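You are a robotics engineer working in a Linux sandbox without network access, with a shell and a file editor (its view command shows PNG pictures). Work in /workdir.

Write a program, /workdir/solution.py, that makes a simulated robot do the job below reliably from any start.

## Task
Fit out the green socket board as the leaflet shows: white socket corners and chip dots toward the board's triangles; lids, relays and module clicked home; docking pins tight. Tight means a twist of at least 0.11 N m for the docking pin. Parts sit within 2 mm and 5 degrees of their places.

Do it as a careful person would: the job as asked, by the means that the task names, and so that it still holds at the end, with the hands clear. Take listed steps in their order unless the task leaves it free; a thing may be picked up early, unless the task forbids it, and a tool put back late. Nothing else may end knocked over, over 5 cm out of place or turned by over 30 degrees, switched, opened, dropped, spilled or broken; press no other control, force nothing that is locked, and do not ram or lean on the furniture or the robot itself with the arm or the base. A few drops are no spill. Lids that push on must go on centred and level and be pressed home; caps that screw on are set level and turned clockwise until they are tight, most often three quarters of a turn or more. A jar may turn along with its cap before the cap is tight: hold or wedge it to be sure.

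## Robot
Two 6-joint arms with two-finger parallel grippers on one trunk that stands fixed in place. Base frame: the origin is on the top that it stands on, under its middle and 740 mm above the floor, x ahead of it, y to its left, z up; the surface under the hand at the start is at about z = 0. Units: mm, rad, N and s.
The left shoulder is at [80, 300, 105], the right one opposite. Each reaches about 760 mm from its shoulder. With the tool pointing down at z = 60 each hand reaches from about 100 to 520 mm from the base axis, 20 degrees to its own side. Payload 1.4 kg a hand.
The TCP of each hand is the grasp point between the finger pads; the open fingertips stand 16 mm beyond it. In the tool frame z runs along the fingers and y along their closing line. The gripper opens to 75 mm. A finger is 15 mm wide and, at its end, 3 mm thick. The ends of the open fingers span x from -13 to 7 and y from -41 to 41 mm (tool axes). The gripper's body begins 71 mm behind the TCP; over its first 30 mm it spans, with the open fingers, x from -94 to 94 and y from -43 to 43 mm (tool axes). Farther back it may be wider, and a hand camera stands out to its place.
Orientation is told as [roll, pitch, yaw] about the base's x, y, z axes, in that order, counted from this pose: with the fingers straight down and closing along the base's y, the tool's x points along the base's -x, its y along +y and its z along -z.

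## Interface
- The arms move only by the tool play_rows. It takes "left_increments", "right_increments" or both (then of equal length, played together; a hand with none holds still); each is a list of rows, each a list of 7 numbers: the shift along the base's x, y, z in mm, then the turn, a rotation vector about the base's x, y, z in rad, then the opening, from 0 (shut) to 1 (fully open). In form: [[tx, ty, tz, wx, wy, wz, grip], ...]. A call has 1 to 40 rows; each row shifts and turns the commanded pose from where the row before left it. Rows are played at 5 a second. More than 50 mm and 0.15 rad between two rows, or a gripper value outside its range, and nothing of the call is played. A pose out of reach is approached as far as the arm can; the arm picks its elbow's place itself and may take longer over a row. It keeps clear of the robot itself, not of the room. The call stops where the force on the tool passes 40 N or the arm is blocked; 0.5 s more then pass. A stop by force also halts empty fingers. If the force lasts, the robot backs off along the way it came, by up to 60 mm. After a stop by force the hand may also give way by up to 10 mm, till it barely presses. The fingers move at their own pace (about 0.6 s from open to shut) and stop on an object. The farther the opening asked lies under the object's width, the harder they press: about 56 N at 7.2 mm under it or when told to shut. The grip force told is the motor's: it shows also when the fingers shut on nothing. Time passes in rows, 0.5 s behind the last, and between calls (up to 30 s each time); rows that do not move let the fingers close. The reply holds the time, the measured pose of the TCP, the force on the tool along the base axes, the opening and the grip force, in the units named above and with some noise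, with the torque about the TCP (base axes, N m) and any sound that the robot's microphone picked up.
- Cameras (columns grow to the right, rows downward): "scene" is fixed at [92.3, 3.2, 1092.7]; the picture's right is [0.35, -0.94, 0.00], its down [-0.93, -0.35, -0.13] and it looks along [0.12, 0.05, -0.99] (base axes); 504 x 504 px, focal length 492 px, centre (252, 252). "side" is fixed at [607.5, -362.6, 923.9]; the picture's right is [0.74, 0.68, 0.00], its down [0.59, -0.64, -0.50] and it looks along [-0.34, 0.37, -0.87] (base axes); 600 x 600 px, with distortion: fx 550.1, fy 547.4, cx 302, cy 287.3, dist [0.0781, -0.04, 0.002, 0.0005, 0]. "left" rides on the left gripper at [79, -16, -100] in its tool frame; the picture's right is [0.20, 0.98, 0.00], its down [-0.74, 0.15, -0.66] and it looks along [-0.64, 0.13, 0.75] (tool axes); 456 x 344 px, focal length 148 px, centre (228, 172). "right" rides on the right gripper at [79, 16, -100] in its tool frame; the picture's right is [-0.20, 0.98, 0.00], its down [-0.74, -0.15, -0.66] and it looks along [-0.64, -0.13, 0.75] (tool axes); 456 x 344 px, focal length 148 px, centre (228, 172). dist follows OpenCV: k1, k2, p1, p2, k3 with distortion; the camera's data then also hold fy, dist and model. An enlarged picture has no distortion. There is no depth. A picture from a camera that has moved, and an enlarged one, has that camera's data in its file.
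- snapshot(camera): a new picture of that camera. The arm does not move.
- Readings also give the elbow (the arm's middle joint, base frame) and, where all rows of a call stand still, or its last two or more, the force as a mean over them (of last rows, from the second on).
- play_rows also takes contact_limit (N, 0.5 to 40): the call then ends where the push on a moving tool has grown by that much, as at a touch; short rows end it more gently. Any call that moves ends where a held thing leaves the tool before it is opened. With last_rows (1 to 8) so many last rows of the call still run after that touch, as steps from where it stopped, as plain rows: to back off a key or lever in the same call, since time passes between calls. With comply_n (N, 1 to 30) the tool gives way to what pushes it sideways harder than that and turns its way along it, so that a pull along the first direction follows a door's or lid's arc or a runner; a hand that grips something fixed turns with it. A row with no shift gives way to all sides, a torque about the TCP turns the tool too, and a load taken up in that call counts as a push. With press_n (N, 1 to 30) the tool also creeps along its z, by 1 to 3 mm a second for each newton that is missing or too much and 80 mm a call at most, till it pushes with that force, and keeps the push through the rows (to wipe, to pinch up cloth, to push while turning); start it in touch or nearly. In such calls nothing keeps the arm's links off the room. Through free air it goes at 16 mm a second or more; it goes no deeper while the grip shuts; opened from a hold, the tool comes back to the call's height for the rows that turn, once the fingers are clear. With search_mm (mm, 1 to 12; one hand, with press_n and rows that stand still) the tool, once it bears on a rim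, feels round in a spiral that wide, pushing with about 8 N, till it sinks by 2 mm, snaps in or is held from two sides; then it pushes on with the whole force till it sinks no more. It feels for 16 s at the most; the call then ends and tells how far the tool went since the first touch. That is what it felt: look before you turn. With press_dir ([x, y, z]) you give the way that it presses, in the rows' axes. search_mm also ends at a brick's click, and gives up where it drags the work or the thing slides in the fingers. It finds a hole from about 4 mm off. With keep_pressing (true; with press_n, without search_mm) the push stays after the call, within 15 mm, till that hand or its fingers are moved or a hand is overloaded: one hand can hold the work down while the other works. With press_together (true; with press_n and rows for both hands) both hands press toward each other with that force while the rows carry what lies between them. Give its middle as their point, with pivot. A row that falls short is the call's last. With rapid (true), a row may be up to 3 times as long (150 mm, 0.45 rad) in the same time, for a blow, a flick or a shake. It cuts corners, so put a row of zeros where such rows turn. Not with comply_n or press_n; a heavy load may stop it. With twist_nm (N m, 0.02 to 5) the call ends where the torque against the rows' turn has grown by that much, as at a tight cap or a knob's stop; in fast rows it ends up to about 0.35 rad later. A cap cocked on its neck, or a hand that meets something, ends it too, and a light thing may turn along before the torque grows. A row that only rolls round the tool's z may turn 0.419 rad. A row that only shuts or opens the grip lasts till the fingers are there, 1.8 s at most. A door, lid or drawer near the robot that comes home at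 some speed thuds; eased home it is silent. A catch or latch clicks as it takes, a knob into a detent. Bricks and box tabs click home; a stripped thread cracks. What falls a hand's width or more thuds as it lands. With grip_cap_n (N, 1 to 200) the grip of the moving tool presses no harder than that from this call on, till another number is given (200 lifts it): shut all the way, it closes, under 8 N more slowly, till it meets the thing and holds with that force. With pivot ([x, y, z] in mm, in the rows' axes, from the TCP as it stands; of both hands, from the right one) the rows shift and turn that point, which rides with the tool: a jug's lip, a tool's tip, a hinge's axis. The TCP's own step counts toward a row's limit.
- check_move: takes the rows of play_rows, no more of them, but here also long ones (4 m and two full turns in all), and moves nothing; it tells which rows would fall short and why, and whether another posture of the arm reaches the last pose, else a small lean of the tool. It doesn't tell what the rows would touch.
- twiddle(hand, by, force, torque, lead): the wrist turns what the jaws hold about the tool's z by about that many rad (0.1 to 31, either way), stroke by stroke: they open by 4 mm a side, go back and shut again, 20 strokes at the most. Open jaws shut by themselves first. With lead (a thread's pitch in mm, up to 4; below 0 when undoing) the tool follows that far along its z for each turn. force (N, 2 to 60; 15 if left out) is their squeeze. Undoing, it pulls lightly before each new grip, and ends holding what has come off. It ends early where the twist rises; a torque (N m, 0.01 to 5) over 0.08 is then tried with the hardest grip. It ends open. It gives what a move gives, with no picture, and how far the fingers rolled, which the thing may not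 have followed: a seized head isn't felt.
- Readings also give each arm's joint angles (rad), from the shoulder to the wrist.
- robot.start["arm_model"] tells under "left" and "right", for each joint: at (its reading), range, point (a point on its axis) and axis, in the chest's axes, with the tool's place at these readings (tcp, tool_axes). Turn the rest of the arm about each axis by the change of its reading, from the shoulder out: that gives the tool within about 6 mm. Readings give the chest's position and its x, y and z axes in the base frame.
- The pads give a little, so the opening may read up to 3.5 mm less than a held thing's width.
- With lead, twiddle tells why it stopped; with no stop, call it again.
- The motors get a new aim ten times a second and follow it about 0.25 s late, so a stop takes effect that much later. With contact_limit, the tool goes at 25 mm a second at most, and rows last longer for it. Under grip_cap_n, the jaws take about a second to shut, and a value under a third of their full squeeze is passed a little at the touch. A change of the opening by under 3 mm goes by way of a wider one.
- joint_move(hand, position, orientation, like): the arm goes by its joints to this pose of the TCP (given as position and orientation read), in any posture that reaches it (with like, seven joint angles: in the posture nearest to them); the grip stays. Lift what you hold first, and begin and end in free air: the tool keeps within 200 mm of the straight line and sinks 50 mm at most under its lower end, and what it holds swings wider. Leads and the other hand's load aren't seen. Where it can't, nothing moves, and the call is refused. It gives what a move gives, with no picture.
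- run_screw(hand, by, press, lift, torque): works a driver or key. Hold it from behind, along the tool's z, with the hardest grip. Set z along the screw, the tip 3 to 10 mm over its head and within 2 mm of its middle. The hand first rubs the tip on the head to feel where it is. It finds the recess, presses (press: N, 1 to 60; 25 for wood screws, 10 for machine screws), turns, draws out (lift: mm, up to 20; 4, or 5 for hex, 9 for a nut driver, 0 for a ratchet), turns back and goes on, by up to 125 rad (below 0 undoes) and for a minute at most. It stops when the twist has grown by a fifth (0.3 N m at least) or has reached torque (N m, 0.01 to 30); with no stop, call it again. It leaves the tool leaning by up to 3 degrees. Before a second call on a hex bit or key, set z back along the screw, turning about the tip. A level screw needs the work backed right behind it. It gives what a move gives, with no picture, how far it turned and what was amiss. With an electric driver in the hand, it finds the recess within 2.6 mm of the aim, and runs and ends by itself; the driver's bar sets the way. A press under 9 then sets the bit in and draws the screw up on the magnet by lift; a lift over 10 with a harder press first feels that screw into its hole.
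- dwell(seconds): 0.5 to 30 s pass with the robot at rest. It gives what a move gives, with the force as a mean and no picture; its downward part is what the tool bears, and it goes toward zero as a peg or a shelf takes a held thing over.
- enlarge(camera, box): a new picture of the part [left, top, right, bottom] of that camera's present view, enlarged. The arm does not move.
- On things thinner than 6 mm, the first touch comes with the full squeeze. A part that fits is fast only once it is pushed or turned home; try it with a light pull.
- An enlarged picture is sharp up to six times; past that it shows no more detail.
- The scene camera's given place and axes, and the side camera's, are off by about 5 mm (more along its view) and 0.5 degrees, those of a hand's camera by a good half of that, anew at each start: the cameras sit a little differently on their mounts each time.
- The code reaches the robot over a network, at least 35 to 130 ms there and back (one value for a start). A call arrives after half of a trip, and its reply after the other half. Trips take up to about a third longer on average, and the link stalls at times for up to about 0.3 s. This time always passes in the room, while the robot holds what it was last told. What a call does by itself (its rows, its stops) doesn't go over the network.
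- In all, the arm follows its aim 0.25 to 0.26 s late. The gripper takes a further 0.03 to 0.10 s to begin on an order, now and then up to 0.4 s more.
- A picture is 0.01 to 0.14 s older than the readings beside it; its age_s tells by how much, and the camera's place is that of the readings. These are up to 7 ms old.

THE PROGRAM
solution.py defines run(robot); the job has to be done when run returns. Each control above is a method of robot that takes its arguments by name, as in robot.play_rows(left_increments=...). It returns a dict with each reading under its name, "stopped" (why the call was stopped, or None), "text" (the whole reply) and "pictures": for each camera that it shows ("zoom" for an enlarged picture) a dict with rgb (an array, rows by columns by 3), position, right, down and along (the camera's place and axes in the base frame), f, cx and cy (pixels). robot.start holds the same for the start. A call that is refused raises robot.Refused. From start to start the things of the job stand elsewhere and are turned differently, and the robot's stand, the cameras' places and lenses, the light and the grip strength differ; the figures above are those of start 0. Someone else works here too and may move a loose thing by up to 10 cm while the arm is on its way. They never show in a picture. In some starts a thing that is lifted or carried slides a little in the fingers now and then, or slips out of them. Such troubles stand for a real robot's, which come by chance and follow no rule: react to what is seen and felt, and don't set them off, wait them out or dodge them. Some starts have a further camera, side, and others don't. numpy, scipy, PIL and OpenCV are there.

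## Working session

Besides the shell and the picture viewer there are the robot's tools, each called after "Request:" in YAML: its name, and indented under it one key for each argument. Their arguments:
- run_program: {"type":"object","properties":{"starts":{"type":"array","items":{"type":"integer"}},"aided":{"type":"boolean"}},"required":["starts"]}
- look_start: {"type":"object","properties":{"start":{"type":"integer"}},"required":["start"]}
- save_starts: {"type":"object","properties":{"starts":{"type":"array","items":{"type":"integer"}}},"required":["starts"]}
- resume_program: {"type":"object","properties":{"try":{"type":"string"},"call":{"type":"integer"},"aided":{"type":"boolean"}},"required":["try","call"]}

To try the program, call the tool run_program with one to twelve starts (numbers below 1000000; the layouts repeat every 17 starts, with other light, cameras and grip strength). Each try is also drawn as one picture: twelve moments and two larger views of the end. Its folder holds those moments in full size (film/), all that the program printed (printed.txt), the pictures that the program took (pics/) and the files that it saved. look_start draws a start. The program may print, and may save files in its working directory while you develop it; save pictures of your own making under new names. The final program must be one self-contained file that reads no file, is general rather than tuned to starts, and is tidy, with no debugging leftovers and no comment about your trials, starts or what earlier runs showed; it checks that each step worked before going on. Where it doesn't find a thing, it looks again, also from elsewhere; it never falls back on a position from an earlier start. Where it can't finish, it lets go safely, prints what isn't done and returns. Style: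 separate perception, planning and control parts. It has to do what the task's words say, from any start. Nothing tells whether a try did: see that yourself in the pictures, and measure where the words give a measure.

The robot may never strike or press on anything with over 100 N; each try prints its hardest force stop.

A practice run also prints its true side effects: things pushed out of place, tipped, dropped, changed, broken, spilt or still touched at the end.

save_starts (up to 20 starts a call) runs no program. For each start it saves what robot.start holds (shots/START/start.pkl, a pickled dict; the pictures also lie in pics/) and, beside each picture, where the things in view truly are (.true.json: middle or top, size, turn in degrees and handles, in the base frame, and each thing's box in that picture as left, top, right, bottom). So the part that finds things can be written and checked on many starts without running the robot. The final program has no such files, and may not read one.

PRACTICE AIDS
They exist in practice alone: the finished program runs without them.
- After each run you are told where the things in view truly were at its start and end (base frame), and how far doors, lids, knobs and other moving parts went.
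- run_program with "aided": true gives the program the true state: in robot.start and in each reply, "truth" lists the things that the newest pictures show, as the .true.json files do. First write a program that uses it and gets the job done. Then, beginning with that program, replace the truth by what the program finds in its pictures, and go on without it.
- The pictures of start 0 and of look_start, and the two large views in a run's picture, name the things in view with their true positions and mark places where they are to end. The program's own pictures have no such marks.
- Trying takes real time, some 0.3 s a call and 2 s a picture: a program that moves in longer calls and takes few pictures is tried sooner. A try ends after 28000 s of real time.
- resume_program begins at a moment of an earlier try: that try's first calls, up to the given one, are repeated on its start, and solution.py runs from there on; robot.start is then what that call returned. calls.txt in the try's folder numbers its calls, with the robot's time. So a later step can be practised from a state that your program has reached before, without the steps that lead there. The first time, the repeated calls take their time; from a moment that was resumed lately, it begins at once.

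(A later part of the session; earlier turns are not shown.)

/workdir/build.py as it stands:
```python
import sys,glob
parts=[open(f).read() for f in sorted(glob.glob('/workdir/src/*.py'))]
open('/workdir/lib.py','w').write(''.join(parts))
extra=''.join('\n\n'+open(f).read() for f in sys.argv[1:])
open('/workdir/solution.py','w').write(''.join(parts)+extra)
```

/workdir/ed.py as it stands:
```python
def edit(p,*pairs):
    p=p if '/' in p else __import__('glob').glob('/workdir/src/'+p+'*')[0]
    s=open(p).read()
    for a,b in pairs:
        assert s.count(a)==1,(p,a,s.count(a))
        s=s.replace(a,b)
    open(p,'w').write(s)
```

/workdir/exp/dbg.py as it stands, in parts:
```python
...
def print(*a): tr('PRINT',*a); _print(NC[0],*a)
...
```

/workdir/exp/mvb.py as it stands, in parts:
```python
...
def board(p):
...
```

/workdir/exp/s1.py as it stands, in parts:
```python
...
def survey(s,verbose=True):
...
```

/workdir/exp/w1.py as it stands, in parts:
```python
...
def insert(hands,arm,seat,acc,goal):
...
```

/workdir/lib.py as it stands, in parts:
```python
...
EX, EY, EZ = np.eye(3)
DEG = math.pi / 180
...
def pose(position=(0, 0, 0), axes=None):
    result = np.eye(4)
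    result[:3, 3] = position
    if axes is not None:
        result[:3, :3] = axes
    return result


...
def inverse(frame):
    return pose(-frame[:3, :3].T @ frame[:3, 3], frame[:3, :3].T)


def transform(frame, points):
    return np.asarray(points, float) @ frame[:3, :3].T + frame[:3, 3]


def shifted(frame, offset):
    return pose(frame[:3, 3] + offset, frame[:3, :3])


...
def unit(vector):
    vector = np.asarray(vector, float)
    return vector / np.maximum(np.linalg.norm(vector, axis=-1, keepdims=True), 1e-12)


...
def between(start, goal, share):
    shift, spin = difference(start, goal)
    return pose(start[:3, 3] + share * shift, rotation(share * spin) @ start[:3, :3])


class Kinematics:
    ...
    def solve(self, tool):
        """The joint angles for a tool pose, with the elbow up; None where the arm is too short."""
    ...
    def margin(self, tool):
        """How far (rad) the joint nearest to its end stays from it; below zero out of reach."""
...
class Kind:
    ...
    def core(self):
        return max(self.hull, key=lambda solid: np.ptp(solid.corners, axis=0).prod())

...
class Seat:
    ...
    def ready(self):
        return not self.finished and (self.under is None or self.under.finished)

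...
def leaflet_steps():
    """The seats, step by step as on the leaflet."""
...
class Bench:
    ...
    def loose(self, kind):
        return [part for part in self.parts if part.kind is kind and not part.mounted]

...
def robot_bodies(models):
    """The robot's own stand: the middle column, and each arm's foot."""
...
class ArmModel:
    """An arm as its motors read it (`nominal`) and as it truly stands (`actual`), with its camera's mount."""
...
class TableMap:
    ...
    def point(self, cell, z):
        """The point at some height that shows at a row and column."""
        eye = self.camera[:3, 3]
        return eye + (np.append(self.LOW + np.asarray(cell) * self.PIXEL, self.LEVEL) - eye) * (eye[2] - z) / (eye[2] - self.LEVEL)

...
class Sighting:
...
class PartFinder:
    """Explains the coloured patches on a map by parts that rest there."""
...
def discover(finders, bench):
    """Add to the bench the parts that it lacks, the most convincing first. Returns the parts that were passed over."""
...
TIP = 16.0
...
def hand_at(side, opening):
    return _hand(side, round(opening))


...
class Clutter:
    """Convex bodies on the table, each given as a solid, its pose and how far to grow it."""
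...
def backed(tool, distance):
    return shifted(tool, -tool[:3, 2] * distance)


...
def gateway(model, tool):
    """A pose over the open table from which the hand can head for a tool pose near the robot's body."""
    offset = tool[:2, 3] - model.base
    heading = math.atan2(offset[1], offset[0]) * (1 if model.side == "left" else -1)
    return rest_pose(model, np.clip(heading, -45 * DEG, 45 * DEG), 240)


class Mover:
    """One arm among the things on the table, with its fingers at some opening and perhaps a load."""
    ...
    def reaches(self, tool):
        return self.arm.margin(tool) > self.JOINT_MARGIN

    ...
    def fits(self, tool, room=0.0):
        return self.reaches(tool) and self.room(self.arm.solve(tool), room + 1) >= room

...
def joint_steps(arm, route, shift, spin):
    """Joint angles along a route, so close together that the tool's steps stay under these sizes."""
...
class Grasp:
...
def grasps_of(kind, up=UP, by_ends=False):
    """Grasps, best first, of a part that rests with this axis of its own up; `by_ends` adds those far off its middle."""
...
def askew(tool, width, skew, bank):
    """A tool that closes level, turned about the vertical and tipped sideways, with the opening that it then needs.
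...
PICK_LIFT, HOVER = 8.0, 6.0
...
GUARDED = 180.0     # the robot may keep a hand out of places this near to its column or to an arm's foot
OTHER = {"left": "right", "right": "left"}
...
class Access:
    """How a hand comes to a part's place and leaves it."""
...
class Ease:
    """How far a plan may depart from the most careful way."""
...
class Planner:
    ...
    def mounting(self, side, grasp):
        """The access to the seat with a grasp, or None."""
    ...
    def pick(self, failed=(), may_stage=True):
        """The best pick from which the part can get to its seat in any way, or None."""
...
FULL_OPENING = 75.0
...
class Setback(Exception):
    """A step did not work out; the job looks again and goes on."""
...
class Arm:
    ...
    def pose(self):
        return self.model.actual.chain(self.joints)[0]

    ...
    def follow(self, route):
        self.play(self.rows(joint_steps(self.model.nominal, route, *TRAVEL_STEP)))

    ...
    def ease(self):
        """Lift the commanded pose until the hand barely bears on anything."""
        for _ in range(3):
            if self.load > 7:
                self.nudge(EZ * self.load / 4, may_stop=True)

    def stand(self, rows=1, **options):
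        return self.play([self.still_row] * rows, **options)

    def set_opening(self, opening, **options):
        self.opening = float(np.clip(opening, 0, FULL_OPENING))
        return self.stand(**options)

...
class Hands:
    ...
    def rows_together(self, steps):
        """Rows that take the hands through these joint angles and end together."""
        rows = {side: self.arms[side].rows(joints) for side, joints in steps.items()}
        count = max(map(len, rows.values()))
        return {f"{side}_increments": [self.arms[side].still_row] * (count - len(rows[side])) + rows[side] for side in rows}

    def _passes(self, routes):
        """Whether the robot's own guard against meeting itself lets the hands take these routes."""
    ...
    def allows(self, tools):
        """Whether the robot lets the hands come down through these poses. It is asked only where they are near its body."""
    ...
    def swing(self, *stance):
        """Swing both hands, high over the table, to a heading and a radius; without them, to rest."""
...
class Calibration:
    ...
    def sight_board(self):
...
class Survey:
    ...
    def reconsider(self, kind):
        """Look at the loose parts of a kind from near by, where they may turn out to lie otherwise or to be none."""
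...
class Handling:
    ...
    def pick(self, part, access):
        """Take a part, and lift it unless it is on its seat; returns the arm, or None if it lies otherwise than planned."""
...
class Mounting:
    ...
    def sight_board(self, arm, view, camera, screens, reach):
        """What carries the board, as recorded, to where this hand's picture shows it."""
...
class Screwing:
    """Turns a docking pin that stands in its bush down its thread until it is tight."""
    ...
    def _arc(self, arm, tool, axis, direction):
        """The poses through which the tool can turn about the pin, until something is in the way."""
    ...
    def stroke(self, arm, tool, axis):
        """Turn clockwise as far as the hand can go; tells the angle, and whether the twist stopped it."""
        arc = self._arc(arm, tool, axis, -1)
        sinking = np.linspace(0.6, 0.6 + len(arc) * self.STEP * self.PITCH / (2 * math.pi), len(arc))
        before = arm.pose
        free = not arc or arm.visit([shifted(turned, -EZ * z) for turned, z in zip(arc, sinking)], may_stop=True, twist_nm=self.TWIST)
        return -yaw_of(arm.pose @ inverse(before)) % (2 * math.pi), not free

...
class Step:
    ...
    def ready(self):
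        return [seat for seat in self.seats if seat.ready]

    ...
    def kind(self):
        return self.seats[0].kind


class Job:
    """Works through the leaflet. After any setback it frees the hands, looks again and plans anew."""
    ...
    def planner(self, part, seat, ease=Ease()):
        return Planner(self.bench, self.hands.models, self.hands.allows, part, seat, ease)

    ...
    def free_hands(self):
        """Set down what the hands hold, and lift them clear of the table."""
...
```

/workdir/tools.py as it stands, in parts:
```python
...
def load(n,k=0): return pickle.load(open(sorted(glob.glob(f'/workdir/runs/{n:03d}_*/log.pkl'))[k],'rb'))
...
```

```bash
cd /workdir && grep -n "^def \|^class \|^[A-Z_, ]* = " src/10_geometry.py src/25_shapes.py src/30_fit.py | cut -c1-170; cat src/35_models.py
```

```text
src/10_geometry.py:7:EX, EY, EZ = np.eye(3)
src/10_geometry.py:8:DEG = math.pi / 180
src/10_geometry.py:9:TOOL_DOWN = np.diag([-1.0, 1.0, -1.0])
src/10_geometry.py:12:def rotation(vector):
src/10_geometry.py:16:def rotation_vector(matrix):
src/10_geometry.py:20:def pose(position=(0, 0, 0), axes=None):
src/10_geometry.py:28:def turn(axis, angle):
src/10_geometry.py:32:def flat_pose(x, y, z, yaw):
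src/10_geometry.py:36:def inverse(frame):
src/10_geometry.py:40:def transform(frame, points):
src/10_geometry.py:44:def shifted(frame, offset):
src/10_geometry.py:48:def yaw_of(frame):
src/10_geometry.py:52:def unit(vector):
src/10_geometry.py:57:def nearest_axis(direction):
src/10_geometry.py:63:def wrap(angle, period=2 * math.pi):
src/10_geometry.py:67:def difference(start, goal):
src/10_geometry.py:72:def gap(start, goal):
src/10_geometry.py:77:def between(start, goal, share):
src/10_geometry.py:82:class Kinematics:
src/10_geometry.py:85:    MOVING = [0, 1, 3, 4, 5, 6]
src/25_shapes.py:7:def rectangle(width, depth, x=0.0, y=0.0, radius=0.0):
src/25_shapes.py:15:def circle(diameter, x=0.0, y=0.0, count=24):
src/25_shapes.py:21:def at_height(outline, z):
src/25_shapes.py:25:class Solid:
src/25_shapes.py:57:def rays_meet(planes, eye, points, grow):
src/25_shapes.py:67:def prism(paint, outline, bottom, top):
src/25_shapes.py:71:def block(paint, width, depth, bottom, top, x=0.0, y=0.0, radius=0.0, bevel=0.0):
src/25_shapes.py:80:def lathe(paint, profile, x=0.0, y=0.0):
src/25_shapes.py:85:class Mark:
src/25_shapes.py:92:def mark(outline, z, tone):
src/25_shapes.py:96:class Shape:
src/30_fit.py:7:def spread(shift, spin, axes=np.eye(3)):
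src/30_fit.py:15:def nudged(frame, twist):
src/30_fit.py:21:class Fit:
src/30_fit.py:33:def best_supported(fits, default=None):
src/30_fit.py:37:class Outline:
src/30_fit.py:84:def fit_shape(shape, guess, covariance, sights, screens=(), start=None, widths=(4, 2.5, 1.5, 1.0)):
src/30_fit.py:112:def slide_shape(shape, place, view, camera, reach, screens=(), count=1):
src/30_fit.py:134:def search_shape(shape, guess, covariance, view, camera, reach, screens=(), yaws=(0,), tries=2):


# ======================================================================
# The things of the job. A part's frame lies under its middle, with z up as it is mounted.
# The board's frame lies on the table under its middle, with y toward the row of relays.
# ======================================================================

CORNERS = [(1, 1), (-1, 1), (-1, -1), (1, -1)]
SIDES = [(1, 0), (0, 1), (-1, 0), (0, -1)]
UP, DOWN, X_UP, Y_UP = (0, 0, 1), (0, 0, -1), (1, 0, 0), (0, 1, 0)
PCB_TOP, BUSH_TOP, BASE_TOP, SLOT_TOP, TRAY_TOP, PEDESTAL_TOP = 17.2, 23.7, 26.1, 26.9, 10.8, 21.0
SITES = [(-42, -22), (42, -22)]
BUSHES = [(-103, -22), (103, -22)]
RELAY_BASES = [(-68, 48), (-35, 48), (35, 48), (68, 48)]
MODULE_SLOT = (0, 48)
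PIN_ENTRY = 6.3     # how high over its seat a docking pin stands when its thread starts
PEDESTALS = [(-36, -60), (36, -60)]


def board_shape():
    solids = [block("steel", 231, 150, 0, 14.2, radius=8.2), block("green", 179.8, 149.8, 14.2, PCB_TOP),
              block("black", 27.7, 11.6, PCB_TOP, SLOT_TOP, *MODULE_SLOT)]
    marks = [mark(rectangle(18.8, 2.1, *MODULE_SLOT), SLOT_TOP, -1)]
    for x, y in SITES:
        triangle = np.array([(-37.3, -26.9), (-26.9, -37.3), (-26.9, -26.9)]) + (x, y)
        marks += [mark(rectangle(50.8, 50.8, x, y), PCB_TOP, 1), mark(rectangle(49.1, 49.1, x, y), PCB_TOP, -1),
                  mark(triangle, PCB_TOP, 1)]
        marks += [mark(circle(1.8, x + 3.6 * k, -65.1 - 1.25 * (-1) ** (k + 9), 8), PCB_TOP, 1) for k in range(-9, 10)]
        solids += [lathe("steel", [(3.8, PCB_TOP), (3.8, 23.1), (2.3, 24.1)], x + k, y - k) for k in (-18.5, 18.5)]
    for x, y in RELAY_BASES:
        solids.append(block("white", 24, 19.85, PCB_TOP, BASE_TOP, x, y))
        marks += [mark(rectangle(3.85, 1.85, x + 5.5 * a, y + 4 * b), BASE_TOP, -1) for a, b in CORNERS]
    for x, y in BUSHES:
        solids.append(lathe("brass", [(20, 14), (20, BUSH_TOP)], x, y))
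        marks.append(mark(circle(8, x, y), BUSH_TOP, 0))
    solids += [lathe("steel", [(5.2, PCB_TOP), (5.2, 18.8)], x, y) for x in (-85, 85) for y in (-69, 0, 69)]
    return Shape(solids, marks, 1.5)


def tray_shape():
    marks = [mark(rectangle(16.2, 11.4, x, 68), TRAY_TOP, -1) for x in (-57, -19, 19, 57)]
    marks += [mark(rectangle(19.2, 2.4, 0, 4), TRAY_TOP, -1)] + [mark(circle(5.2, x, 4), TRAY_TOP, -1) for x in (-50, 50)]
    return Shape([block("cream", 152, 190, 0, TRAY_TOP, radius=6.5, bevel=0.5)], marks, 2.0)


def socket_shape():
    posts = [block("white" if (a, b) == (-1, -1) else "brown", *size, 11.8, 16.5, a * x, b * y)
             for a, b in CORNERS for size, x, y in (((12.5, 7.6), 17.55, 20), ((7.6, 12.5), 20, 17.55))]
    return Shape([block("brown", 48, 48, 0, 12, radius=2.4), *posts], [mark(rectangle(30.85, 30.85), 12, -1)])


def chip_shape():
    return Shape([block("green", 31, 31, 0, 1.2), block("black", 30.9, 30.9, 1.2, 4.4, radius=0.9)],
                 [mark(circle(7.05, -10.25, -10.25), 4.4, 1)] * 3)     # the dot tells more than its dark edges do


def lid_shape():
    legs = [block("black", 2 if a else 17.6, 2 if b else 17.6, 0, 10, 26.1 * a, 26.1 * b) for a, b in SIDES]
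    screws = [mark(circle(4.4, 21.1 * a, 21.1 * b, 12), 18.2, 0) for a, b in CORNERS]
    return Shape([block("blue", 54.9, 54.9, 10, 18, radius=4.8), *legs], [mark(rectangle(26.7, 26.7), 18, 0), *screws])


def sink_shape():
    row = np.linspace(-14.38, 14.38, 6)
    return Shape([block("steel", 25.5, 25.5, 0, 9.5), block("steel", 32.1, 32.1, 9.5, 12.6),
                  *[block("steel", 3.34, 3.34, 12.6, 26.6, x, y) for x in row for y in row]])


def pin_shape():
    return Shape([lathe("steel", [(5, 0), (5, 8)]), lathe("steel", [(19.65, 8), (19.65, 24)]),
                  lathe("steel", [(10, 24), (10, 43.5), (7.3, 49.3), (2.9, 52)])])


def relay_shape(paint):
    blades = [block("steel", 3, 1.15, -0.2, 7, 5.55 * a, 4.05 * b) for a, b in CORNERS]
    return Shape([block(paint, 22.15, 16.1, 7, 31.2, radius=1.6, bevel=0.3), *blades])


def module_shape():
    return Shape([block("red", 26.3, 12.25, 8, 30.1, radius=2.65, bevel=0.6), block("brass", 18.25, 1.05, -0.1, 8)])


def octagon(diameter, bottom, top, x=0.0, y=0.0):
    return prism("", circle(diameter * 1.04, x, y, 8), bottom, top)


def box(width, depth, bottom, top, x=0.0, y=0.0):
    return block("", width, depth, bottom, top, x, y)


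@dataclass(frozen=True)
class Faces:
    """Two opposite faces that the fingers can hold: the sides, across one axis, of a box round the part's z."""
    axis: int
    size: tuple
    bottom: float
    cost: float = 0.0

    @property
    def centre(self):
        return EZ * (self.bottom + self.size[2] / 2)


@dataclass(eq=False)
class Kind:
    name: str
    paint: str              # its main colour
    count: int              # how many the job needs
    shape: Shape            # what it looks like
    hull: list              # what it takes up
    faces: list             # where it can be held
    turns: int              # in how many turns about its z it is the same
    floor: float            # how low the fingers may reach on it when it is mounted
    plug: float             # how deep it sinks into its seat
    sides: tuple = ()       # axes that can point up when it lies on a side
    key: tuple = None       # a white spot that tells its four corners apart
    drop: float = 0.0       # how high over its seat it is let go, because the fingers reach below it
    range_error: float = 0.0    # how much farther from the camera it looks between the fingers than it is

    @property
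    def attitudes(self):
        """The axes of its own that can point up when it rests."""
        return [UP, *self.sides] + [DOWN] * (self is not PIN)

    @cached_property
    def points(self):
        return np.concatenate([surface_points(solid, 8) for solid in self.hull])

    @cached_property
    def screen(self):
        return Shape(self.hull, spacing=20)

    @cached_property
    def core(self):
        return max(self.hull, key=lambda solid: np.ptp(solid.corners, axis=0).prod())

    @cached_property
    def middle(self):
        return np.array([0, 0, self.points[:, 2].max() / 2])

    @cached_property
    def radius(self):
        return np.linalg.norm(self.shape.corners - self.middle, axis=1).max()

    def resting(self, up):
        """The part's pose with this axis of its own up, over a frame on the table under its middle."""
        tip = np.eye(3) if up == UP else rotation(EX * math.pi if up == DOWN else np.cross(up, EZ) * math.pi / 2)
        return pose(-tip @ self.middle - EZ * ((self.shape.corners - self.middle) @ tip[2]).min(), tip)


def surface_points(solid, spacing):
    """Points on a solid's corners and along its edges."""
    points = [solid.corners]
    for start, end in solid.corners[solid.sides[:, :2]]:
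        points.append(np.linspace(start, end, int(np.linalg.norm(end - start) / spacing) + 2)[1:-1])
    return np.concatenate(points)


def square_faces(width, bottom, top, length=None):
    return [Faces(0, (width, length or width, top - bottom), bottom), Faces(1, (length or width, width, top - bottom), bottom)]


def relay_kind(paint):
    return Kind(f"{paint} relay", paint, 2, relay_shape(paint), [box(22, 16, 7, 31), box(14, 9, 0, 7)],
                [Faces(1, (22, 16, 24), 7), Faces(0, (22, 16, 24), 7, 0.3), Faces(2, (14, 9, 31), 0, 2.0)],
                2, 11.0, 7.3, (X_UP, Y_UP), range_error=3.2)


PIN = Kind("docking pin", "grey", 2, pin_shape(), [octagon(5, 0, 8), octagon(20, 8, 24), octagon(10, 24, 52)],
           [Faces(1, (6, 20, 16), 8), Faces(1, (4, 10, 14), 30, 0.3)], 24, 11.0, 8.0, (X_UP,))
SOCKET = Kind("socket", "brown", 2, socket_shape(),
              [box(48, 48, 0, 12)] + [box(12.8, 12.8, 12, 16.5, 17.6 * a, 17.6 * b) for a, b in CORNERS],
              square_faces(48, 0, 12), 1, 2.5, 7.0, key=(-19.5, -19.5, 16.5))
CHIP = Kind("chip", "black", 2, chip_shape(), [box(31, 31, 0, 4)], square_faces(31, 0, 4), 1, -2.0, 4.5,
            key=(-10.25, -10.25, 4.4), drop=2.8)
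LID = Kind("lid", "blue", 2, lid_shape(), [box(55, 55, 10, 18), box(54.4, 18, 0, 10), box(18, 54.4, 0, 10)],
           square_faces(55, 10, 18, 44), 4, 6.0, 10.0)
SINK = Kind("heat sink", "grey", 2, sink_shape(), [box(26, 26, 0, 9.3), box(32, 32, 9.3, 27)],
            square_faces(32, 9.3, 27), 4, 11.0, 8.5, (X_UP,))
ORANGE_RELAY, BLACK_RELAY = relay_kind("orange"), relay_kind("black")
MODULE = Kind("module", "red", 1, module_shape(), [box(26, 12, 8, 30), box(18, 2, 0, 8)],
              [Faces(1, (26, 12, 22), 8), Faces(0, (26, 12, 22), 8, 0.3), Faces(2, (18, 8, 30), 0, 2.0)],
              2, 12.0, 8.0, (Y_UP, X_UP), range_error=1.5)
LOOK_ALIKES = [(LID,), (SOCKET, ORANGE_RELAY), (MODULE,), (CHIP, BLACK_RELAY), (SINK, PIN)]
KINDS = [kind for family in LOOK_ALIKES for kind in family]

BOARD_SHAPE, TRAY_SHAPE = board_shape(), tray_shape()
SLOT_HULL = box(28, 12, PCB_TOP, SLOT_TOP, *MODULE_SLOT)
BOARD_HULL = [box(232, 152, 0, PCB_TOP), SLOT_HULL, *[box(24, 20, PCB_TOP, BASE_TOP, x, y) for x, y in RELAY_BASES],
              *[octagon(20, 14, BUSH_TOP, x, y) for x, y in BUSHES]]
TRAY_HULL = [box(152, 190, 0, TRAY_TOP), *[box(17, 17, TRAY_TOP, PEDESTAL_TOP, x, y) for x, y in PEDESTALS]]


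@lru_cache(maxsize=None)
def finger_shape(opening):
    """The fingers as the hand's camera sees them, in the tool's frame."""
    levels = [(13.7, -3.3, 5.35, 0, 3.0), (-3.4, -20, 5.7, 0.05, 5.6), (-19.6, -34.2, 6.4, 1.1, 9.1), (-41.6, -58.6, 5.1, 3.4, 20.1)]
    return Shape(finger_solids(opening, levels), spacing=1.5)


def finger_solids(opening, levels):
    """Both fingers, from levels of z, back x, front x, and the inner and outer face's distance from the pad."""
    solids = []
    for sign in (-1, 1):
        rings = [[(x, sign * (opening / 2 + y), z) for x, y in ((back, inner), (front, inner), (front, outer), (back, outer))]
                 for z, back, front, inner, outer in levels]
        solids += [Solid("black", lower, upper) for lower, upper in zip(rings, rings[1:])]
    return solids
```

```bash
cd /workdir && cat exp/k7.py exp/cu.py; cat src/40_arm_model.py
```

```text
import pickle,time,re
def run(robot):
    job=Job(robot); H=job.hands; H.swing(); rng=np.random.default_rng(1); fx=robot_bodies(H.models.values()); out=[]
    K=BLACK_RELAY; fx=[(s,f,g-8) if s.corners[:,2].max()>10 else (s,f,g-2) for s,f,g in fx]
    for place in pickle.load(open('/workdir/exp/places.pkl','rb')):
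        up=nearest_axis(place[2,:3]); xy=tuple(place[:2,3].round()); t0=time.process_time(); C=[]; cl=Clutter(fx); top=transform(place,K.core.corners)[:,2].max()
        for side,M in H.models.items():
            for g in grasps_of(K,up,True):
                for sk,bk in itertools.product((0,15,-15,30,-30),(0,12,-12,22,-22)):
                    tool,op=askew(place@g.tool,g.width,sk*DEG,bk*DEG)
                    if transform(tool,[[0,g.width/2,TIP],[0,-g.width/2,TIP]])[:,2].max()>top-4.5: continue
                    if M.actual.margin(tool)<0.06: continue
                    C.append((side,g,sk,bk,tool,op))
        n=len(C); k=0; ok=0
        for i in rng.permutation(n):
            side,g,sk,bk,tool,op=C[i]; arm=H.arms[side]; M=arm.model; h=hand_at(side,op); P=transform(tool,h.points)
            tab=(P[:,2]-np.where(h.margins>13,h.margins,0))[h.points[:,2]<-4].min()
            if tab<1 or cl.room(P,h.margins)<0 or M.actual.margin(backed(tool,35))<0.04: continue
            mv=Mover(M,cl,op,tips_on_table=True); room=mv.room(M.actual.solve(tool),20)
            if room<-25: continue
            arm.opening=op; lee=-1; inw=unit(np.array([60,-300,0])-tool[:3,3]*[1,1,0])
            for L in (0,3,6,9):
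                route=[arm.joints]+[M.actual.solve(t) for t in (gateway(M,tool),backed(tool,35),tool,shifted(tool,inw*L))]
                if route[-1] is None: break
                steps=joint_steps(M.nominal,route,110.,.45); r=robot.check_move(**H.rows_together({side:steps})); s=r.get(side+' hand would fall short')
                if s: break
                lee=L
            out.append((xy,side,g.cost,sk,bk,tool,op,g.tool,g.width,tab,room,lee)); k+=1; ok+=lee>=0
            if k>=900: break
        print(xy,'cands',n,'asked',k,'ok',ok,'cpu',time.process_time()-t0)
    pickle.dump((out,robot.start),open('probe.pkl','wb'))
from tools import *
import json,os,functools
@functools.lru_cache(2)
def start_of(d): return next(x for x in (pickle.load(open(p,'rb'))['start'] for p in glob.glob(d+'/state*.pkl')) if x)
def state(d,n):
    ks=sorted(int(p.split('state')[-1][:-4]) for p in glob.glob(d+'/state*.pkl')); k=max([x for x in ks if x<=n] or ks[:1])
    D=pickle.load(open(f'{d}/state{k}.pkl','rb')); b=Bench()
    for key in ('fixtures','strangers'): setattr(b,key,[(Solid('',*c),f,g) for c,f,g in D[key]])
    b.board,b.tray=D['board'],D['tray']; b.parts=[Part(KINDS[k],*x) for k,*x in D['parts']]
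    models={s:ArmModel(start_of(d),s) for s in OTHER}
    for s in models: models[s].set_errors(D['arms'][s][0])
    return b,models
@functools.lru_cache(4)
def picmap(d):
    calls=[int(l.split()[0]) for l in open(d+'/calls.txt') if l.split()[-1]=='enlarge']
    return dict(zip(calls,sorted(int(os.path.basename(p).split('_')[0]) for p in glob.glob(d+'/pics/*_zoom.png'))))
def closeup(d,n,side):
    b,models=state(d,n); m=models[side]; n=picmap(d)[n]
    p=json.load(open(f'{d}/pics/{n:03d}_zoom.json')); p['rgb']=np.array(Image.open(f'{d}/pics/{n:03d}_zoom.png').convert('RGB')); v=View(p)
    q=m.nominal.solve(v.frame@inverse(m.given_mount)); tool=m.actual.chain(q)[0]
    return b,v,tool@m.mount,tool


# ======================================================================
# Perception: where a hand and its camera truly are
# ======================================================================

PAD = np.array([0.0, 0.0, 8.0])


def tool_reading(readings, side):
    axes = Rotation.from_euler("xyz", readings[f"{side}_orientation"]).as_matrix() @ TOOL_DOWN
    return pose(readings[f"{side}_position"], axes)


class ArmModel:
    """An arm as its motors read it (`nominal`) and as it truly stands (`actual`), with its camera's mount."""

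    DOUBT = np.array([2.5 * DEG] * 6 + [3.0] * 3 + [0.3 * DEG] * 3 + [8.0, 8.0, 3.0] + [0.6 * DEG] * 2)

    def __init__(self, start, side):
        chest = pose(start["chest position"], Rotation.from_matrix(np.array(start["chest axes"]).T).as_matrix())
        self.side = side
        self.nominal, self.actual = (Kinematics(start["arm_model"][side], chest) for _ in range(2))
        self.base = self.nominal.base
        self.wide = View(start["pictures"][side])
        self.given_mount = inverse(self.nominal.tool) @ self.wide.frame
        self.board_sights = []
        self.finger_sight = None
        self.set_errors(np.zeros(len(self.DOUBT)))

    def set_errors(self, errors):
        """Six joint offsets, the camera's shift and turn on its mount, and the shift and tilt of the arm's foot."""
        self.errors = errors
        self.actual.at = self.nominal.at - errors[:6]
        self.mount = nudged(self.given_mount, errors[6:12])
        foot = pose([*self.base, 0])
        self.foot = np.append(self.base + errors[12:14], 0)
        self.actual.stand = nudged(foot, np.append(errors[12:], 0)) @ inverse(foot)

    def calibrate(self):
        """Set the errors so that all sightings agree with where the fingers and the board are."""
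        def residuals(errors):
            self.set_errors(errors)
            terms = [errors / self.DOUBT]
            if self.finger_sight is not None:
                terms.append((transform(inverse(self.mount), PAD) - self.finger_sight) / 0.4)
            for joints, seen, place in self.board_sights:
                shift, spin = difference(self.actual.chain(joints)[0] @ self.mount @ seen, place)
                terms += [shift / 0.5, spin / (0.1 * DEG)]
            return np.concatenate(terms)

        self.set_errors(least_squares(residuals, self.errors, x_scale=self.DOUBT, loss="soft_l1", f_scale=2.5, ftol=1e-5).x)
```

```bash
cd /workdir && ls runs | tail -5; cat > exp/k8.py <<'EOF'
from tools import *
out,start=pickle.load(open('/workdir/runs/035_start8/probe.pkl','rb'))
models={s:ArmModel(start,s) for s in OTHER}
fx=Clutter(robot_bodies(models.values()))
rows=[]
for xy,side,cost,sk,bk,tool,op,gt,w,tab,room,lee in out:
    if xy[0]>100: continue
    h=hand_at(side,op); P=transform(tool,h.points)
    r=fx.room(P,h.margins,40); mv=Mover(models[side],fx,op,tips_on_table=True)
    rows.append((r,side,cost,sk,bk,w,tab,room,mv.room(models[side].actual.solve(tool),20),mv.room(models[side].actual.solve(backed(tool,35)),20),lee))
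rows.sort(key=lambda r:-r[0])
for i,r in enumerate(rows):
    if r[-1]>=0: print(i,*[f'{x:.1f}' if isinstance(x,float) else x for x in r])
print(len(rows),sum(r[8]>=0 for r in rows),sum(r[8]>=-4 for r in rows))
EOF
./py exp/k8.py; cat exp/k6.py | head -40
```

```text
032_start45
032_start46
033_start8
034_start8
035_start8
308 8.9 right 1.9 0 -22 16 29.6 3.7 -4.3 9.6 9
310 8.9 right 1.2 0 -22 16 26.8 -6.7 -14.7 5.4 6
396 7.1 left 2.4 0 -22 16 30.8 -24.0 -32.0 -42.2 6
397 7.1 left 1.8 0 -12 16 35.6 -9.4 -17.4 -27.9 0
425 6.0 right 3.2 30 -12 22 9.2 5.2 5.2 20 6
439 5.6 right 3.2 30 0 22 12.9 7.6 5.6 10.0 0
447 5.4 left 2.3 0 -12 16 35.6 -12.8 -20.8 -31.2 9
454 5.0 left 2.3 0 -12 16 37.6 -8.7 -16.7 -18.1 9
483 4.4 right 0.9 -15 -12 16 24.6 -10.9 -18.9 3.1 0
496 3.9 right 1.6 0 -22 16 26.8 -6.6 -14.6 0.4 9
636 1.4 left 2.5 0 -12 16 33.4 -1.1 -9.1 -14.6 9
638 1.3 right 1.9 -30 12 16 31.1 9.3 1.3 7.9 9
664 0.3 left 1.9 -15 -22 16 32.0 -18.2 -26.2 -34.4 3
665 0.3 right 2.6 -30 0 16 30.6 -19.7 -27.7 -5.5 3
673 0.2 left 2.3 0 0 16 40.1 8.1 0.1 -2.2 0
683 -0.2 right 2.2 -15 -12 16 30.3 -5.0 -13.0 -7.7 9
712 -0.8 right 1.4 -15 -12 16 24.6 -10.8 -18.8 -2.1 6
759 -2.7 right 1.5 -30 12 16 31.1 5.3 -2.7 3.9 3
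763 -2.9 left 2.5 -15 -22 16 31.9 -20.8 -28.8 -37.0 6
764 -2.9 left 1.2 -15 -12 16 39.2 1.7 -6.3 -11.3 6
813 -4.7 left 0.9 -30 22 16 31.5 3.3 -4.7 3.2 0
835 -5.5 right 2.4 -15 -22 16 23.6 -14.7 -22.7 -10.3 9
848 -5.9 left 1.6 -15 22 16 32.4 2.1 -5.9 0.3 9
849 -5.9 right 1.9 -15 -12 16 24.5 -10.8 -18.8 -6.0 9
853 -6.0 left 1.8 -15 -12 16 39.2 -0.9 -8.9 -14.0 9
855 -6.1 left 1.3 -15 -22 16 30.9 -22.8 -30.8 -33.1 6
857 -6.1 left 2.1 -15 -12 16 32.2 0.8 -7.2 -13.5 0
884 -7.2 right 1.8 -30 -12 16 13.9 -16.1 -24.1 -22.8 9
889 -7.5 left 2.4 0 12 16 39.8 0.5 -7.5 4.2 3
899 -8.0 right 2.1 -30 -12 16 26.3 -14.8 -22.8 -22.0 9
900 416 526
import pickle,time,re
def run(robot):
    job=Job(robot); H=job.hands; H.swing(); rng=np.random.default_rng(1); fx=robot_bodies(H.models.values()); out=[]
    K=BLACK_RELAY
    for xy,up,yaw in (((124,-335),Y_UP,0.3),((124,-335),X_UP,1.2),((49,-181),UP,0.5),((49,-181),UP,1.3),((95,-20),UP,0.2),((90,225),UP,0.2)):
        place=flat_pose(*xy,0,yaw)@K.resting(up); t0=time.process_time(); C=[]; cl=Clutter(fx); top=transform(place,K.core.corners)[:,2].max()
        for side,M in H.models.items():
            for g in grasps_of(K,up,True):
                for sk,bk in itertools.product((0,15,-15,30,-30),(0,12,-12,22,-22)):
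                    tool,op=askew(place@g.tool,g.width,sk*DEG,bk*DEG)
                    if transform(tool,[[0,g.width/2,TIP],[0,-g.width/2,TIP]])[:,2].max()>top-4.5: continue
                    if M.actual.margin(tool)<0.06: continue
                    C.append((side,g.cost,sk,bk,tool,op))
        n=len(C); k=0; ok=0
        for i in rng.permutation(n):
            side,c,sk,bk,tool,op=C[i]; arm=H.arms[side]; M=arm.model; mv=Mover(M,cl,op,tips_on_table=True)
            if not mv.fits(tool) or not mv.fits(backed(tool,35)): continue
            arm.opening=op
            route=[arm.joints]+[M.actual.solve(t) for t in (gateway(M,tool),backed(tool,35),tool)]
            steps=joint_steps(M.nominal,route,110.,.45); r=robot.check_move(**H.rows_together({side:steps})); s=r.get(side+' hand would fall short')
            out.append((xy,side,c,sk,bk,tool,op,len(steps),s)); k+=1; ok+=not s
            if k>=130: break
        print(xy,'cands',n,'asked',k,'ok',ok,'cpu',time.process_time()-t0)
    pickle.dump((out,robot.start),open('probe.pkl','wb'))
```

```bash
cd /workdir && cat > exp/k9.py <<'EOF'
import pickle,time,re
def run(robot):
    job=Job(robot); H=job.hands; H.swing(); res={}
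    out,_=pickle.load(open('/workdir/runs/035_start8/probe.pkl','rb'))
    L=[o for o in out if o[0][0]>100][:60]+[o for o in out if o[0][0]<100 and o[-1]>=0]+[o for o in out if o[0][0]<100 and o[-1]<0][:60]
    for real in (75,0):
        for a in H.arms.values(): a.set_opening(real); a.stand(4)
        print(real,[a.width for a in H.arms.values()])
        for asked in (75,0):
            r_=[]
            for o in L:
                side,tool=o[1],o[5]; arm=H.arms[side]; M=arm.model; arm.opening=asked
                route=[arm.joints]+[M.actual.solve(t) for t in (gateway(M,tool),backed(tool,35),tool)]
                r=robot.check_move(**H.rows_together({side:joint_steps(M.nominal,route,110.,.45)})); r_.append(not r.get(side+' hand would fall short'))
                if len(r_) in (1,2,95,96) and real==75 and asked==75: print(r['text'][:600])
            res[real,asked]=r_; print(real,asked,''.join('.#'[x] for x in r_))
EOF
python3 build.py exp/k9.py; sed -n 1,40p src/45_table.py | grep -n "within_reach" -A4
```

```text
(no output)
```

Request:
run_program:
  starts: [8]

```text
start 8: the program ran to its end; ended at 56 s after 609 calls; force stops 0; side effects: none; picture: runs/036_start8/film.png
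truly, at the start (base frame, mm): test socket middle [218.0, -96.0, 8.0], turned -9.0 degrees; set-up chip middle [196.0, -294.0, 23.0], turned -178.0 degrees; heat sink middle [494.0, -215.0, 14.0], turned 156.0 degrees; test socket middle [478.0, 234.0, 8.0], turned 172.0 degrees; set-up chip middle [198.0, -366.0, 23.0], turned -88.0 degrees; heat sink middle [66.0, 76.0, 14.0], turned -22.0 degrees; socket lid middle [418.0, 89.0, 9.0], turned 18.0 degrees; docking pin middle [161.0, -127.0, 26.0], turned -175.0 degrees; socket lid middle [351.0, 203.0, 9.0], turned -93.0 degrees; docking pin middle [475.0, -298.0, 26.0], turned 179.0 degrees; plug-in relay middle [255.0, -200.0, 16.0], turned -12.0 degrees; plug-in relay middle [217.0, -188.0, 16.0], turned -88.0 degrees; plug-in relay middle [491.0, -367.0, 16.0], turned 44.0 degrees; plug-in relay middle [124.0, -335.0, 8.0], turned 93.0 degrees; memory module middle [248.0, -419.0, 6.0], turned -90.0 degrees; thumb nut middle [381.0, 345.0, 17.0], turned -90.0 degrees
truly, at the end (base frame, mm): test socket middle [218.0, -96.0, 8.0], turned -9.0 degrees; set-up chip middle [196.0, -294.0, 23.0], turned -178.0 degrees; heat sink middle [494.0, -215.0, 14.0], turned 156.0 degrees; test socket middle [478.0, 234.0, 8.0], turned 172.0 degrees; set-up chip middle [198.0, -366.0, 23.0], turned -88.0 degrees; heat sink middle [66.0, 76.0, 14.0], turned -22.0 degrees; socket lid middle [418.0, 89.0, 9.0], turned 18.0 degrees; docking pin middle [161.0, -127.0, 26.0], turned -175.0 degrees; socket lid middle [351.0, 203.0, 9.0], turned -93.0 degrees; docking pin middle [475.0, -298.0, 26.0], turned 179.0 degrees; plug-in relay middle [255.0, -200.0, 16.0], turned -12.0 degrees; plug-in relay middle [217.0, -188.0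, 16.0], turned -88.0 degrees; plug-in relay middle [491.0, -367.0, 16.0], turned 44.0 degrees; plug-in relay middle [124.0, -335.0, 8.0], turned 93.0 degrees; memory module middle [248.0, -419.0, 6.0], turned -90.0 degrees; suction cup middle [329.0, 387.0, 21.0], turned -90.0 degrees
75 [74.9, 75.1]
right hand would fall short: row 4 (row 4: the arm would meet the robot's body; short by 23.0 mm and 0.0 rad; no clear posture reaches the last pose from here; it does with the tool turned by [-0.017, 0.262, 0.0] rad about the base axes)
right hand would fall short: row 3, 4 (row 3: the arm would meet the robot's body; short by 17.0 mm and 0.07 rad; no clear posture reaches the last pose from here)
left hand would fall short: row 10, 11 (row 10: the arm would meet the robot's body; short by 18.0 mm and 0.087 rad; no clear posture reaches the last pose from here)
right hand would fall short: row 8 (row 8: the arm would meet the robot's body; short by 30.0 mm and 0.0 rad; no clear posture reaches the last pose from here)
75 75 ............................................................####################.########.............................................................
75 0 ............................................................####################.########.............................................................
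0 [0.0, 0.1]
0 75 ....##...........##........#.##.##.##..###.....###.#..#.#..#.##.#....##.....##.#.##....###....#......##.#..#.....#..#........#.....##..............##.
0 0 ....##...........##........#.##.##.##..###.....###.#..#.#..#.##.#....##.....##.#.##....###....#......##.#..#.....#..#........#.....##..............##.
```

```bash
cd /workdir && cat > /tmp/e1.py <<'EOF'
import sys; sys.path.insert(0,'/workdir')
from ed import edit
edit('66_',
('''    mounts: bool = False

    def moved''','''    mounts: bool = False

    @property
    def poses(self):
        return [self.clear, self.lifted, self.tool]

    def moved'''),
('''    banks: tuple = (0,)     # by which the hand may tip sideways to take the part
''',''),
('''def cheapest(options):''','''def from_body(models, point):
    """The level offset of a point from the robot's column or from an arm's foot, whichever is nearest."""
    axes = [np.zeros(2)] + [model.base for model in models.values()]
    return np.append(min((point[:2] - axis for axis in axes), key=np.linalg.norm), 0)


def cheapest(options):'''),
('''    `allows` tells whether the robot lets its hands go to some poses.
    """
''','''    `allows` tells whether the robot lets its hands go to some poses.
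    """

    DRAWS = 5000    # how many rough picks are tried
'''),
('self.slack, self.banks = ease.slack, ease.banks','self.slack = ease.slack'),
('def _access(self, side, grasp, place, lift, bank):','def _access(self, side, grasp, place, lift):'),
('''            mover = Mover(model, self.clutters[side], grasp.width + 2 * finger_gap, tips_on_table=True)
''','''            opening = grasp.width + 2 * finger_gap
            mover = Mover(model, self.clutters[side], opening, tips_on_table=True)
'''),
('''                if mover.fits(clear) and mover.fits(between(lifted, clear, 0.5)) and self.allows({side: [clear, lifted, tool]}):
                    cost = gap_cost + (3 - room) / 4 + max(0, 0.25 - margin) * 3 + 15 * bank * bank
                    return Access(side, grasp, place, tool, lifted, clear, grasp.width + 2 * finger_gap, cost)
''','''                cost = gap_cost + (3 - room) / 4 + max(0, 0.25 - margin) * 3
                access = Access(side, grasp, place, tool, lifted, clear, opening, cost)
                if mover.fits(clear) and mover.fits(between(lifted, clear, 0.5)) and self.allows({side: access.poses}, opening):
                    return access
'''),
('def access(self, side, grasp, place, lift=PICK_LIFT, bank=0.0):','def access(self, side, grasp, place, lift=PICK_LIFT):'),
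('self._access(side, grasp, other, lift, bank)','self._access(side, grasp, other, lift)'),
('''        return next(filter(None, (self.access(side, grasp, self.part.pose, bank=bank) for bank in self.banks)), None)
''','''        return self.access(side, grasp, self.part.pose)
'''),
('''    @cached_property
    def _spots(self):
        """Free spots on the table, those between the arms first."""
        body = [(0, 0)] + [model.base for model in self.models.values()]
        grid = np.array([spot for spot in itertools.product(range(135, 480, 15), range(-390, 391, 15))
                         if all(math.dist(spot, point) > GUARDED + 20 for point in body)], float)
''','''    def rough_pick(self, random):
        """Any pick, askew and off the middle if need be, that gets the part out of a tight corner; or None."""
        place, grasps = self.part.pose, grasps_of(self.kind, self.part.up, by_ends=True)
        top = transform(place, self.kind.core.corners)[:, 2].max()
        for roughness in np.sqrt(np.linspace(0, 1, self.DRAWS)) if grasps and not self.on_seat else ():
            side, grasp = random.choice(list(self.models)), random.choice(grasps)
            tool, opening = askew(place @ grasp.tool, grasp.width, *random.uniform(-1, 1, 2) * roughness * [30 * DEG, 22 * DEG])
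            tips = transform(tool, [(0, sign * grasp.width / 2, TIP) for sign in (-1, 1)])
            access = Access(side, Grasp(inverse(place) @ tool, grasp.width), place, tool, backed(tool, 12), backed(tool, 38), opening, 0.0)
            mover = Mover(self.models[side], self.clutters[side], opening, tips_on_table=True)
            if tips[:, 2].max() < top - 4.5 and all(map(mover.fits, access.poses[::-1])) and self.allows({side: access.poses}, opening):
                return access
        return None

    @cached_property
    def _spots(self):
        """Free spots on the table, those between the arms first."""
        grid = np.array(list(itertools.product(range(135, 480, 15), range(-390, 391, 15))), float)
        grid = grid[[np.linalg.norm(from_body(self.models, spot)) > GUARDED + 20 for spot in grid]]
'''))
edit('62_',
('''        best, most = None, -10.0
        for routes, enough in ((self._arches, 0), (self._detours, -5)):
            for route in routes(start, self.arm.solve(goal)) if best is None else ():
''','''        best, most, end = None, -10.0, self.arm.solve(goal)
        for routes, enough in ((self._arches, 0), (self._detours, -5)):
            for route in routes(start, end) if best is None and end is not None else ():
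'''))
edit('70_',
('''        self.opening = FULL_OPENING     # as last ordered
''','''        self.opening = FULL_OPENING     # as last ordered
        self.trail = []                 # the joint waypoints of its last route
'''),
('''    def follow(self, route):
''','''    def follow(self, route):
        self.trail = route
'''))
edit('72_',
('''    """Moves either arm through free air, clear of the things on the bench and of the other arm."""
''','''    """Moves either arm through free air, clear of the things on the bench and of the other arm."""

    LEEWAY = 3.0    # how much nearer to the robot's body than planned a hand may get
'''),
('''    def allows(self, tools):
        """Whether the robot lets the hands come down through these poses. It is asked only where they are near its body."""
        routes, near = {}, len(tools) > 1
        for side, poses in tools.items():
            arm = self.arms[side]
            routes[side] = [arm.joints] + [arm.model.actual.solve(tool) for tool in (gateway(arm.model, poses[0]), *poses)]
            near |= any(min(math.dist(tool[:2, 3], arm.model.base), math.hypot(*tool[:2, 3])) < GUARDED for tool in poses)
        if not near:
            return True
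        question = np.concatenate([arm.joints for arm in self.arms.values()] + [route[k] for route in routes.values() for k in (2, -1)])
        question = *routes, *np.round(question / 0.04)
        if question not in self.answers:
            self.answers[question] = self._passes(routes)
        return self.answers[question]

    def travel(self, arm, goal, bodies=None):
        route = self.mover(arm, bodies).route(arm.joints, goal, lambda route: self._passes({arm.side: route}))
        if route is None:
            raise Setback(f"the {arm.side} arm finds no free way")
        arm.follow(route)
''','''    def allows(self, tools, opening=None):
        """Whether the robot lets the hands come down through these poses. It is asked only where they are near its body.

        It judges by how wide the fingers are open at the time, so empty ones are first set to the opening in question.
        """
        offsets = {side: [from_body(self.models, tool[:3, 3]) for tool in poses] for side, poses in tools.items()}
        if len(tools) == 1 and np.linalg.norm(list(offsets.values()), axis=2).min() > GUARDED:
            return True
        routes = {}
        for side, poses in tools.items():
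            arm = self.arms[side]
            stops = gateway(arm.model, poses[0]), *poses, shifted(poses[-1], -self.LEEWAY * unit(offsets[side][-1]))
            routes[side] = [arm.joints] + [joints for joints in map(arm.model.actual.solve, stops) if joints is not None]
        stance = np.round(np.ravel([arm.joints for arm in self.arms.values()]) / 0.1)
        question = *routes, opening, *stance, *np.round(np.concatenate([route[1:] for route in routes.values()]).ravel(), 2)
        if question not in self.answers:
            for arm in map(self.arms.get, tools):
                if arm.part is None and opening not in (None, arm.opening):
                    arm.set_opening(opening)
            self.answers[question] = self._passes(routes)
        return self.answers[question]

    def travel(self, arm, goal, bodies=None):
        """Move a hand to a pose. Where no way leads on from where it is, it first goes back the way that it came."""
        mover = self.mover(arm, bodies)
        for lead in ([arm.joints], [arm.joints, *reversed(arm.trail)]):
            route = mover.route(lead[-1], goal, lambda route: self._passes({arm.side: lead + route}))
            if route is not None:
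                return arm.follow(lead + route)
        raise Setback(f"the {arm.side} arm finds no free way")
'''))
edit('78_',
('''    STROKES = 30

    def __init__(self, mounting, seat):
        self.mounting, self.hands, self.bench = mounting, mounting.hands, mounting.bench
''','''    STROKES = 30
    RETREAT = EZ * 62           # from the grip to over the pin's tip

    def __init__(self, hands, seat):
        self.hands, self.bench, self.sighting = hands, hands.bench, Sighting(hands.bench)
'''),
('''    def _arc(self, arm, tool, axis, direction):
        """The poses through which the tool can turn about the pin, until something is in the way."""
''','''    def _arc(self, arm, tool, axis, direction, retreat=RETREAT):
        """The poses through which the tool can turn about the pin, and from which it can draw back."""
'''),
('''            if not mover.fits(turned, -1.0) or arm.model.actual.margin(turned) < 0.12:
''','''            if not mover.fits(turned, -1.0) or arm.model.actual.margin(turned) < 0.12 or not mover.reaches(shifted(turned, retreat)):
'''),
('shifted(arc[len(arc) // 2], EZ * 62)','shifted(arc[len(arc) // 2], self.RETREAT)'),
('''    def stroke(self, arm, tool, axis):''','''    def stroke(self, arm, tool, axis, retreat=RETREAT):'''),
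('arc = self._arc(arm, tool, axis, -1)\n','arc = self._arc(arm, tool, axis, -1, retreat)\n'),
('self.mounting.sight_board(arm, view, camera,','self.sighting.board(arm, view, camera,'))
edit('38_',
('''        part.pose, part.doubt, part.mounted = place, 0.0, True
''','''        part.pose, part.doubt, part.mounted, part.left_on = place, 0.0, True, None
'''),
('''    def pedestals(self):''','''    def add(self, part, place, left_on=None):
        """Record a part that a hand has let go of."""
        part.pose, part.doubt, part.left_on = place, 2.0, left_on
        self.parts.append(part)

    def disbelieve(self, part):
        self.parts.remove(part)
        self.phantoms.append(part)

    def pedestals(self):'''))
edit('80_',
('''    EASES = Ease(), Ease(1.5), Ease(1.5, False), Ease(1.5, False, (16 * DEG, -16 * DEG, 24 * DEG, -24 * DEG))
''','''    EASES = Ease(), Ease(1.5), Ease(1.5, False)
'''),
('''        self.leaflet = leaflet_steps()
''','''        self.leaflet = leaflet_steps()
        self.random = np.random.default_rng(0)
'''),
('''    def carry(self, arm, seat, step):''','''    def retrieve(self, step):
        """Take a part that no hand can take well in any way at all, and set it down in the open; tells whether it could."""
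        for part in self.bench.loose(step.kind):
            access = self.planner(part, step.ready[0], Ease(1.5, False)).rough_pick(self.random)
            if access is not None:
                self.handling.pick(part, access)
                self.free_hands()
                return True
        return False

    def carry(self, arm, seat, step):'''),
('''            except Impasse:
                step.tries -= 4
                self.survey.reconsider(step.kind)
                raise
''','''            except Impasse:
                if not self.retrieve(step):
                    step.tries -= 4
                    self.survey.reconsider(step.kind)
                    raise
'''),
('Screwing(self.mounting, seat).run()','Screwing(self.hands, seat).run()'))
edit('74_',
('''                self.bench.parts.remove(part)
                discover([PartFinder(table, self.bench)], self.bench)
                self.bench.phantoms.append(part)
''','''                self.bench.parts.remove(part)
                discover([PartFinder(table, self.bench)], self.bench)
                self.bench.phantoms.append(part)
'''))
EOF
python3 /tmp/e1.py; cat src/00_head.py; grep -n "def keyed" -A22 src/*.py | cut -d- -f3-; grep -n "def within_reach" -A4 src/*.py
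```

```text
import itertools
import math
from dataclasses import dataclass, field, replace
from functools import cached_property, lru_cache, partial

import cv2
import numpy as np
from scipy import ndimage
from scipy.optimize import least_squares
from scipy.spatial.transform import Rotation
src/47_parts.py:7:def keyed(kind, place, view, camera):
    """The pose, turned by quarters so that the part's white spot lies where the picture shows it."""
    if kind.key is None or place[2, 2] < 0:
        return place
    poses = [place @ turn(EZ, quarter * math.pi / 2) for quarter in range(4)]
    spots = at_height(circle(3, count=8), 0) + kind.key
    pixels = view.project(transform(inverse(camera), [transform(other, spots) for other in poses]))
    white = np.median(cv2.remap(view.rgb, pixels.astype(np.float32), None, cv2.INTER_LINEAR).min(2), axis=1)
    return poses[white.argmax()] if white.max() > 1.4 * np.sort(white)[-2] else place


@dataclass
class Sighting:
    kind: Kind
    fit: Fit
    score: float    # how well its edges and its colour agree with the picture, up to 1
    shown: float    # the share of it that nothing hides

    @property
    def merit(self):
        return self.score * self.shown * math.sqrt(self.fit.length)

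    @property
src/45_table.py:41:def within_reach(x, y):
src/45_table.py-42-    return (x > 10) & (np.abs(y) < 520) & (np.hypot(x - 60, np.abs(y) - 280) < 600)
src/45_table.py-43-
src/45_table.py-44-
src/45_table.py-45-class TableMap:
```

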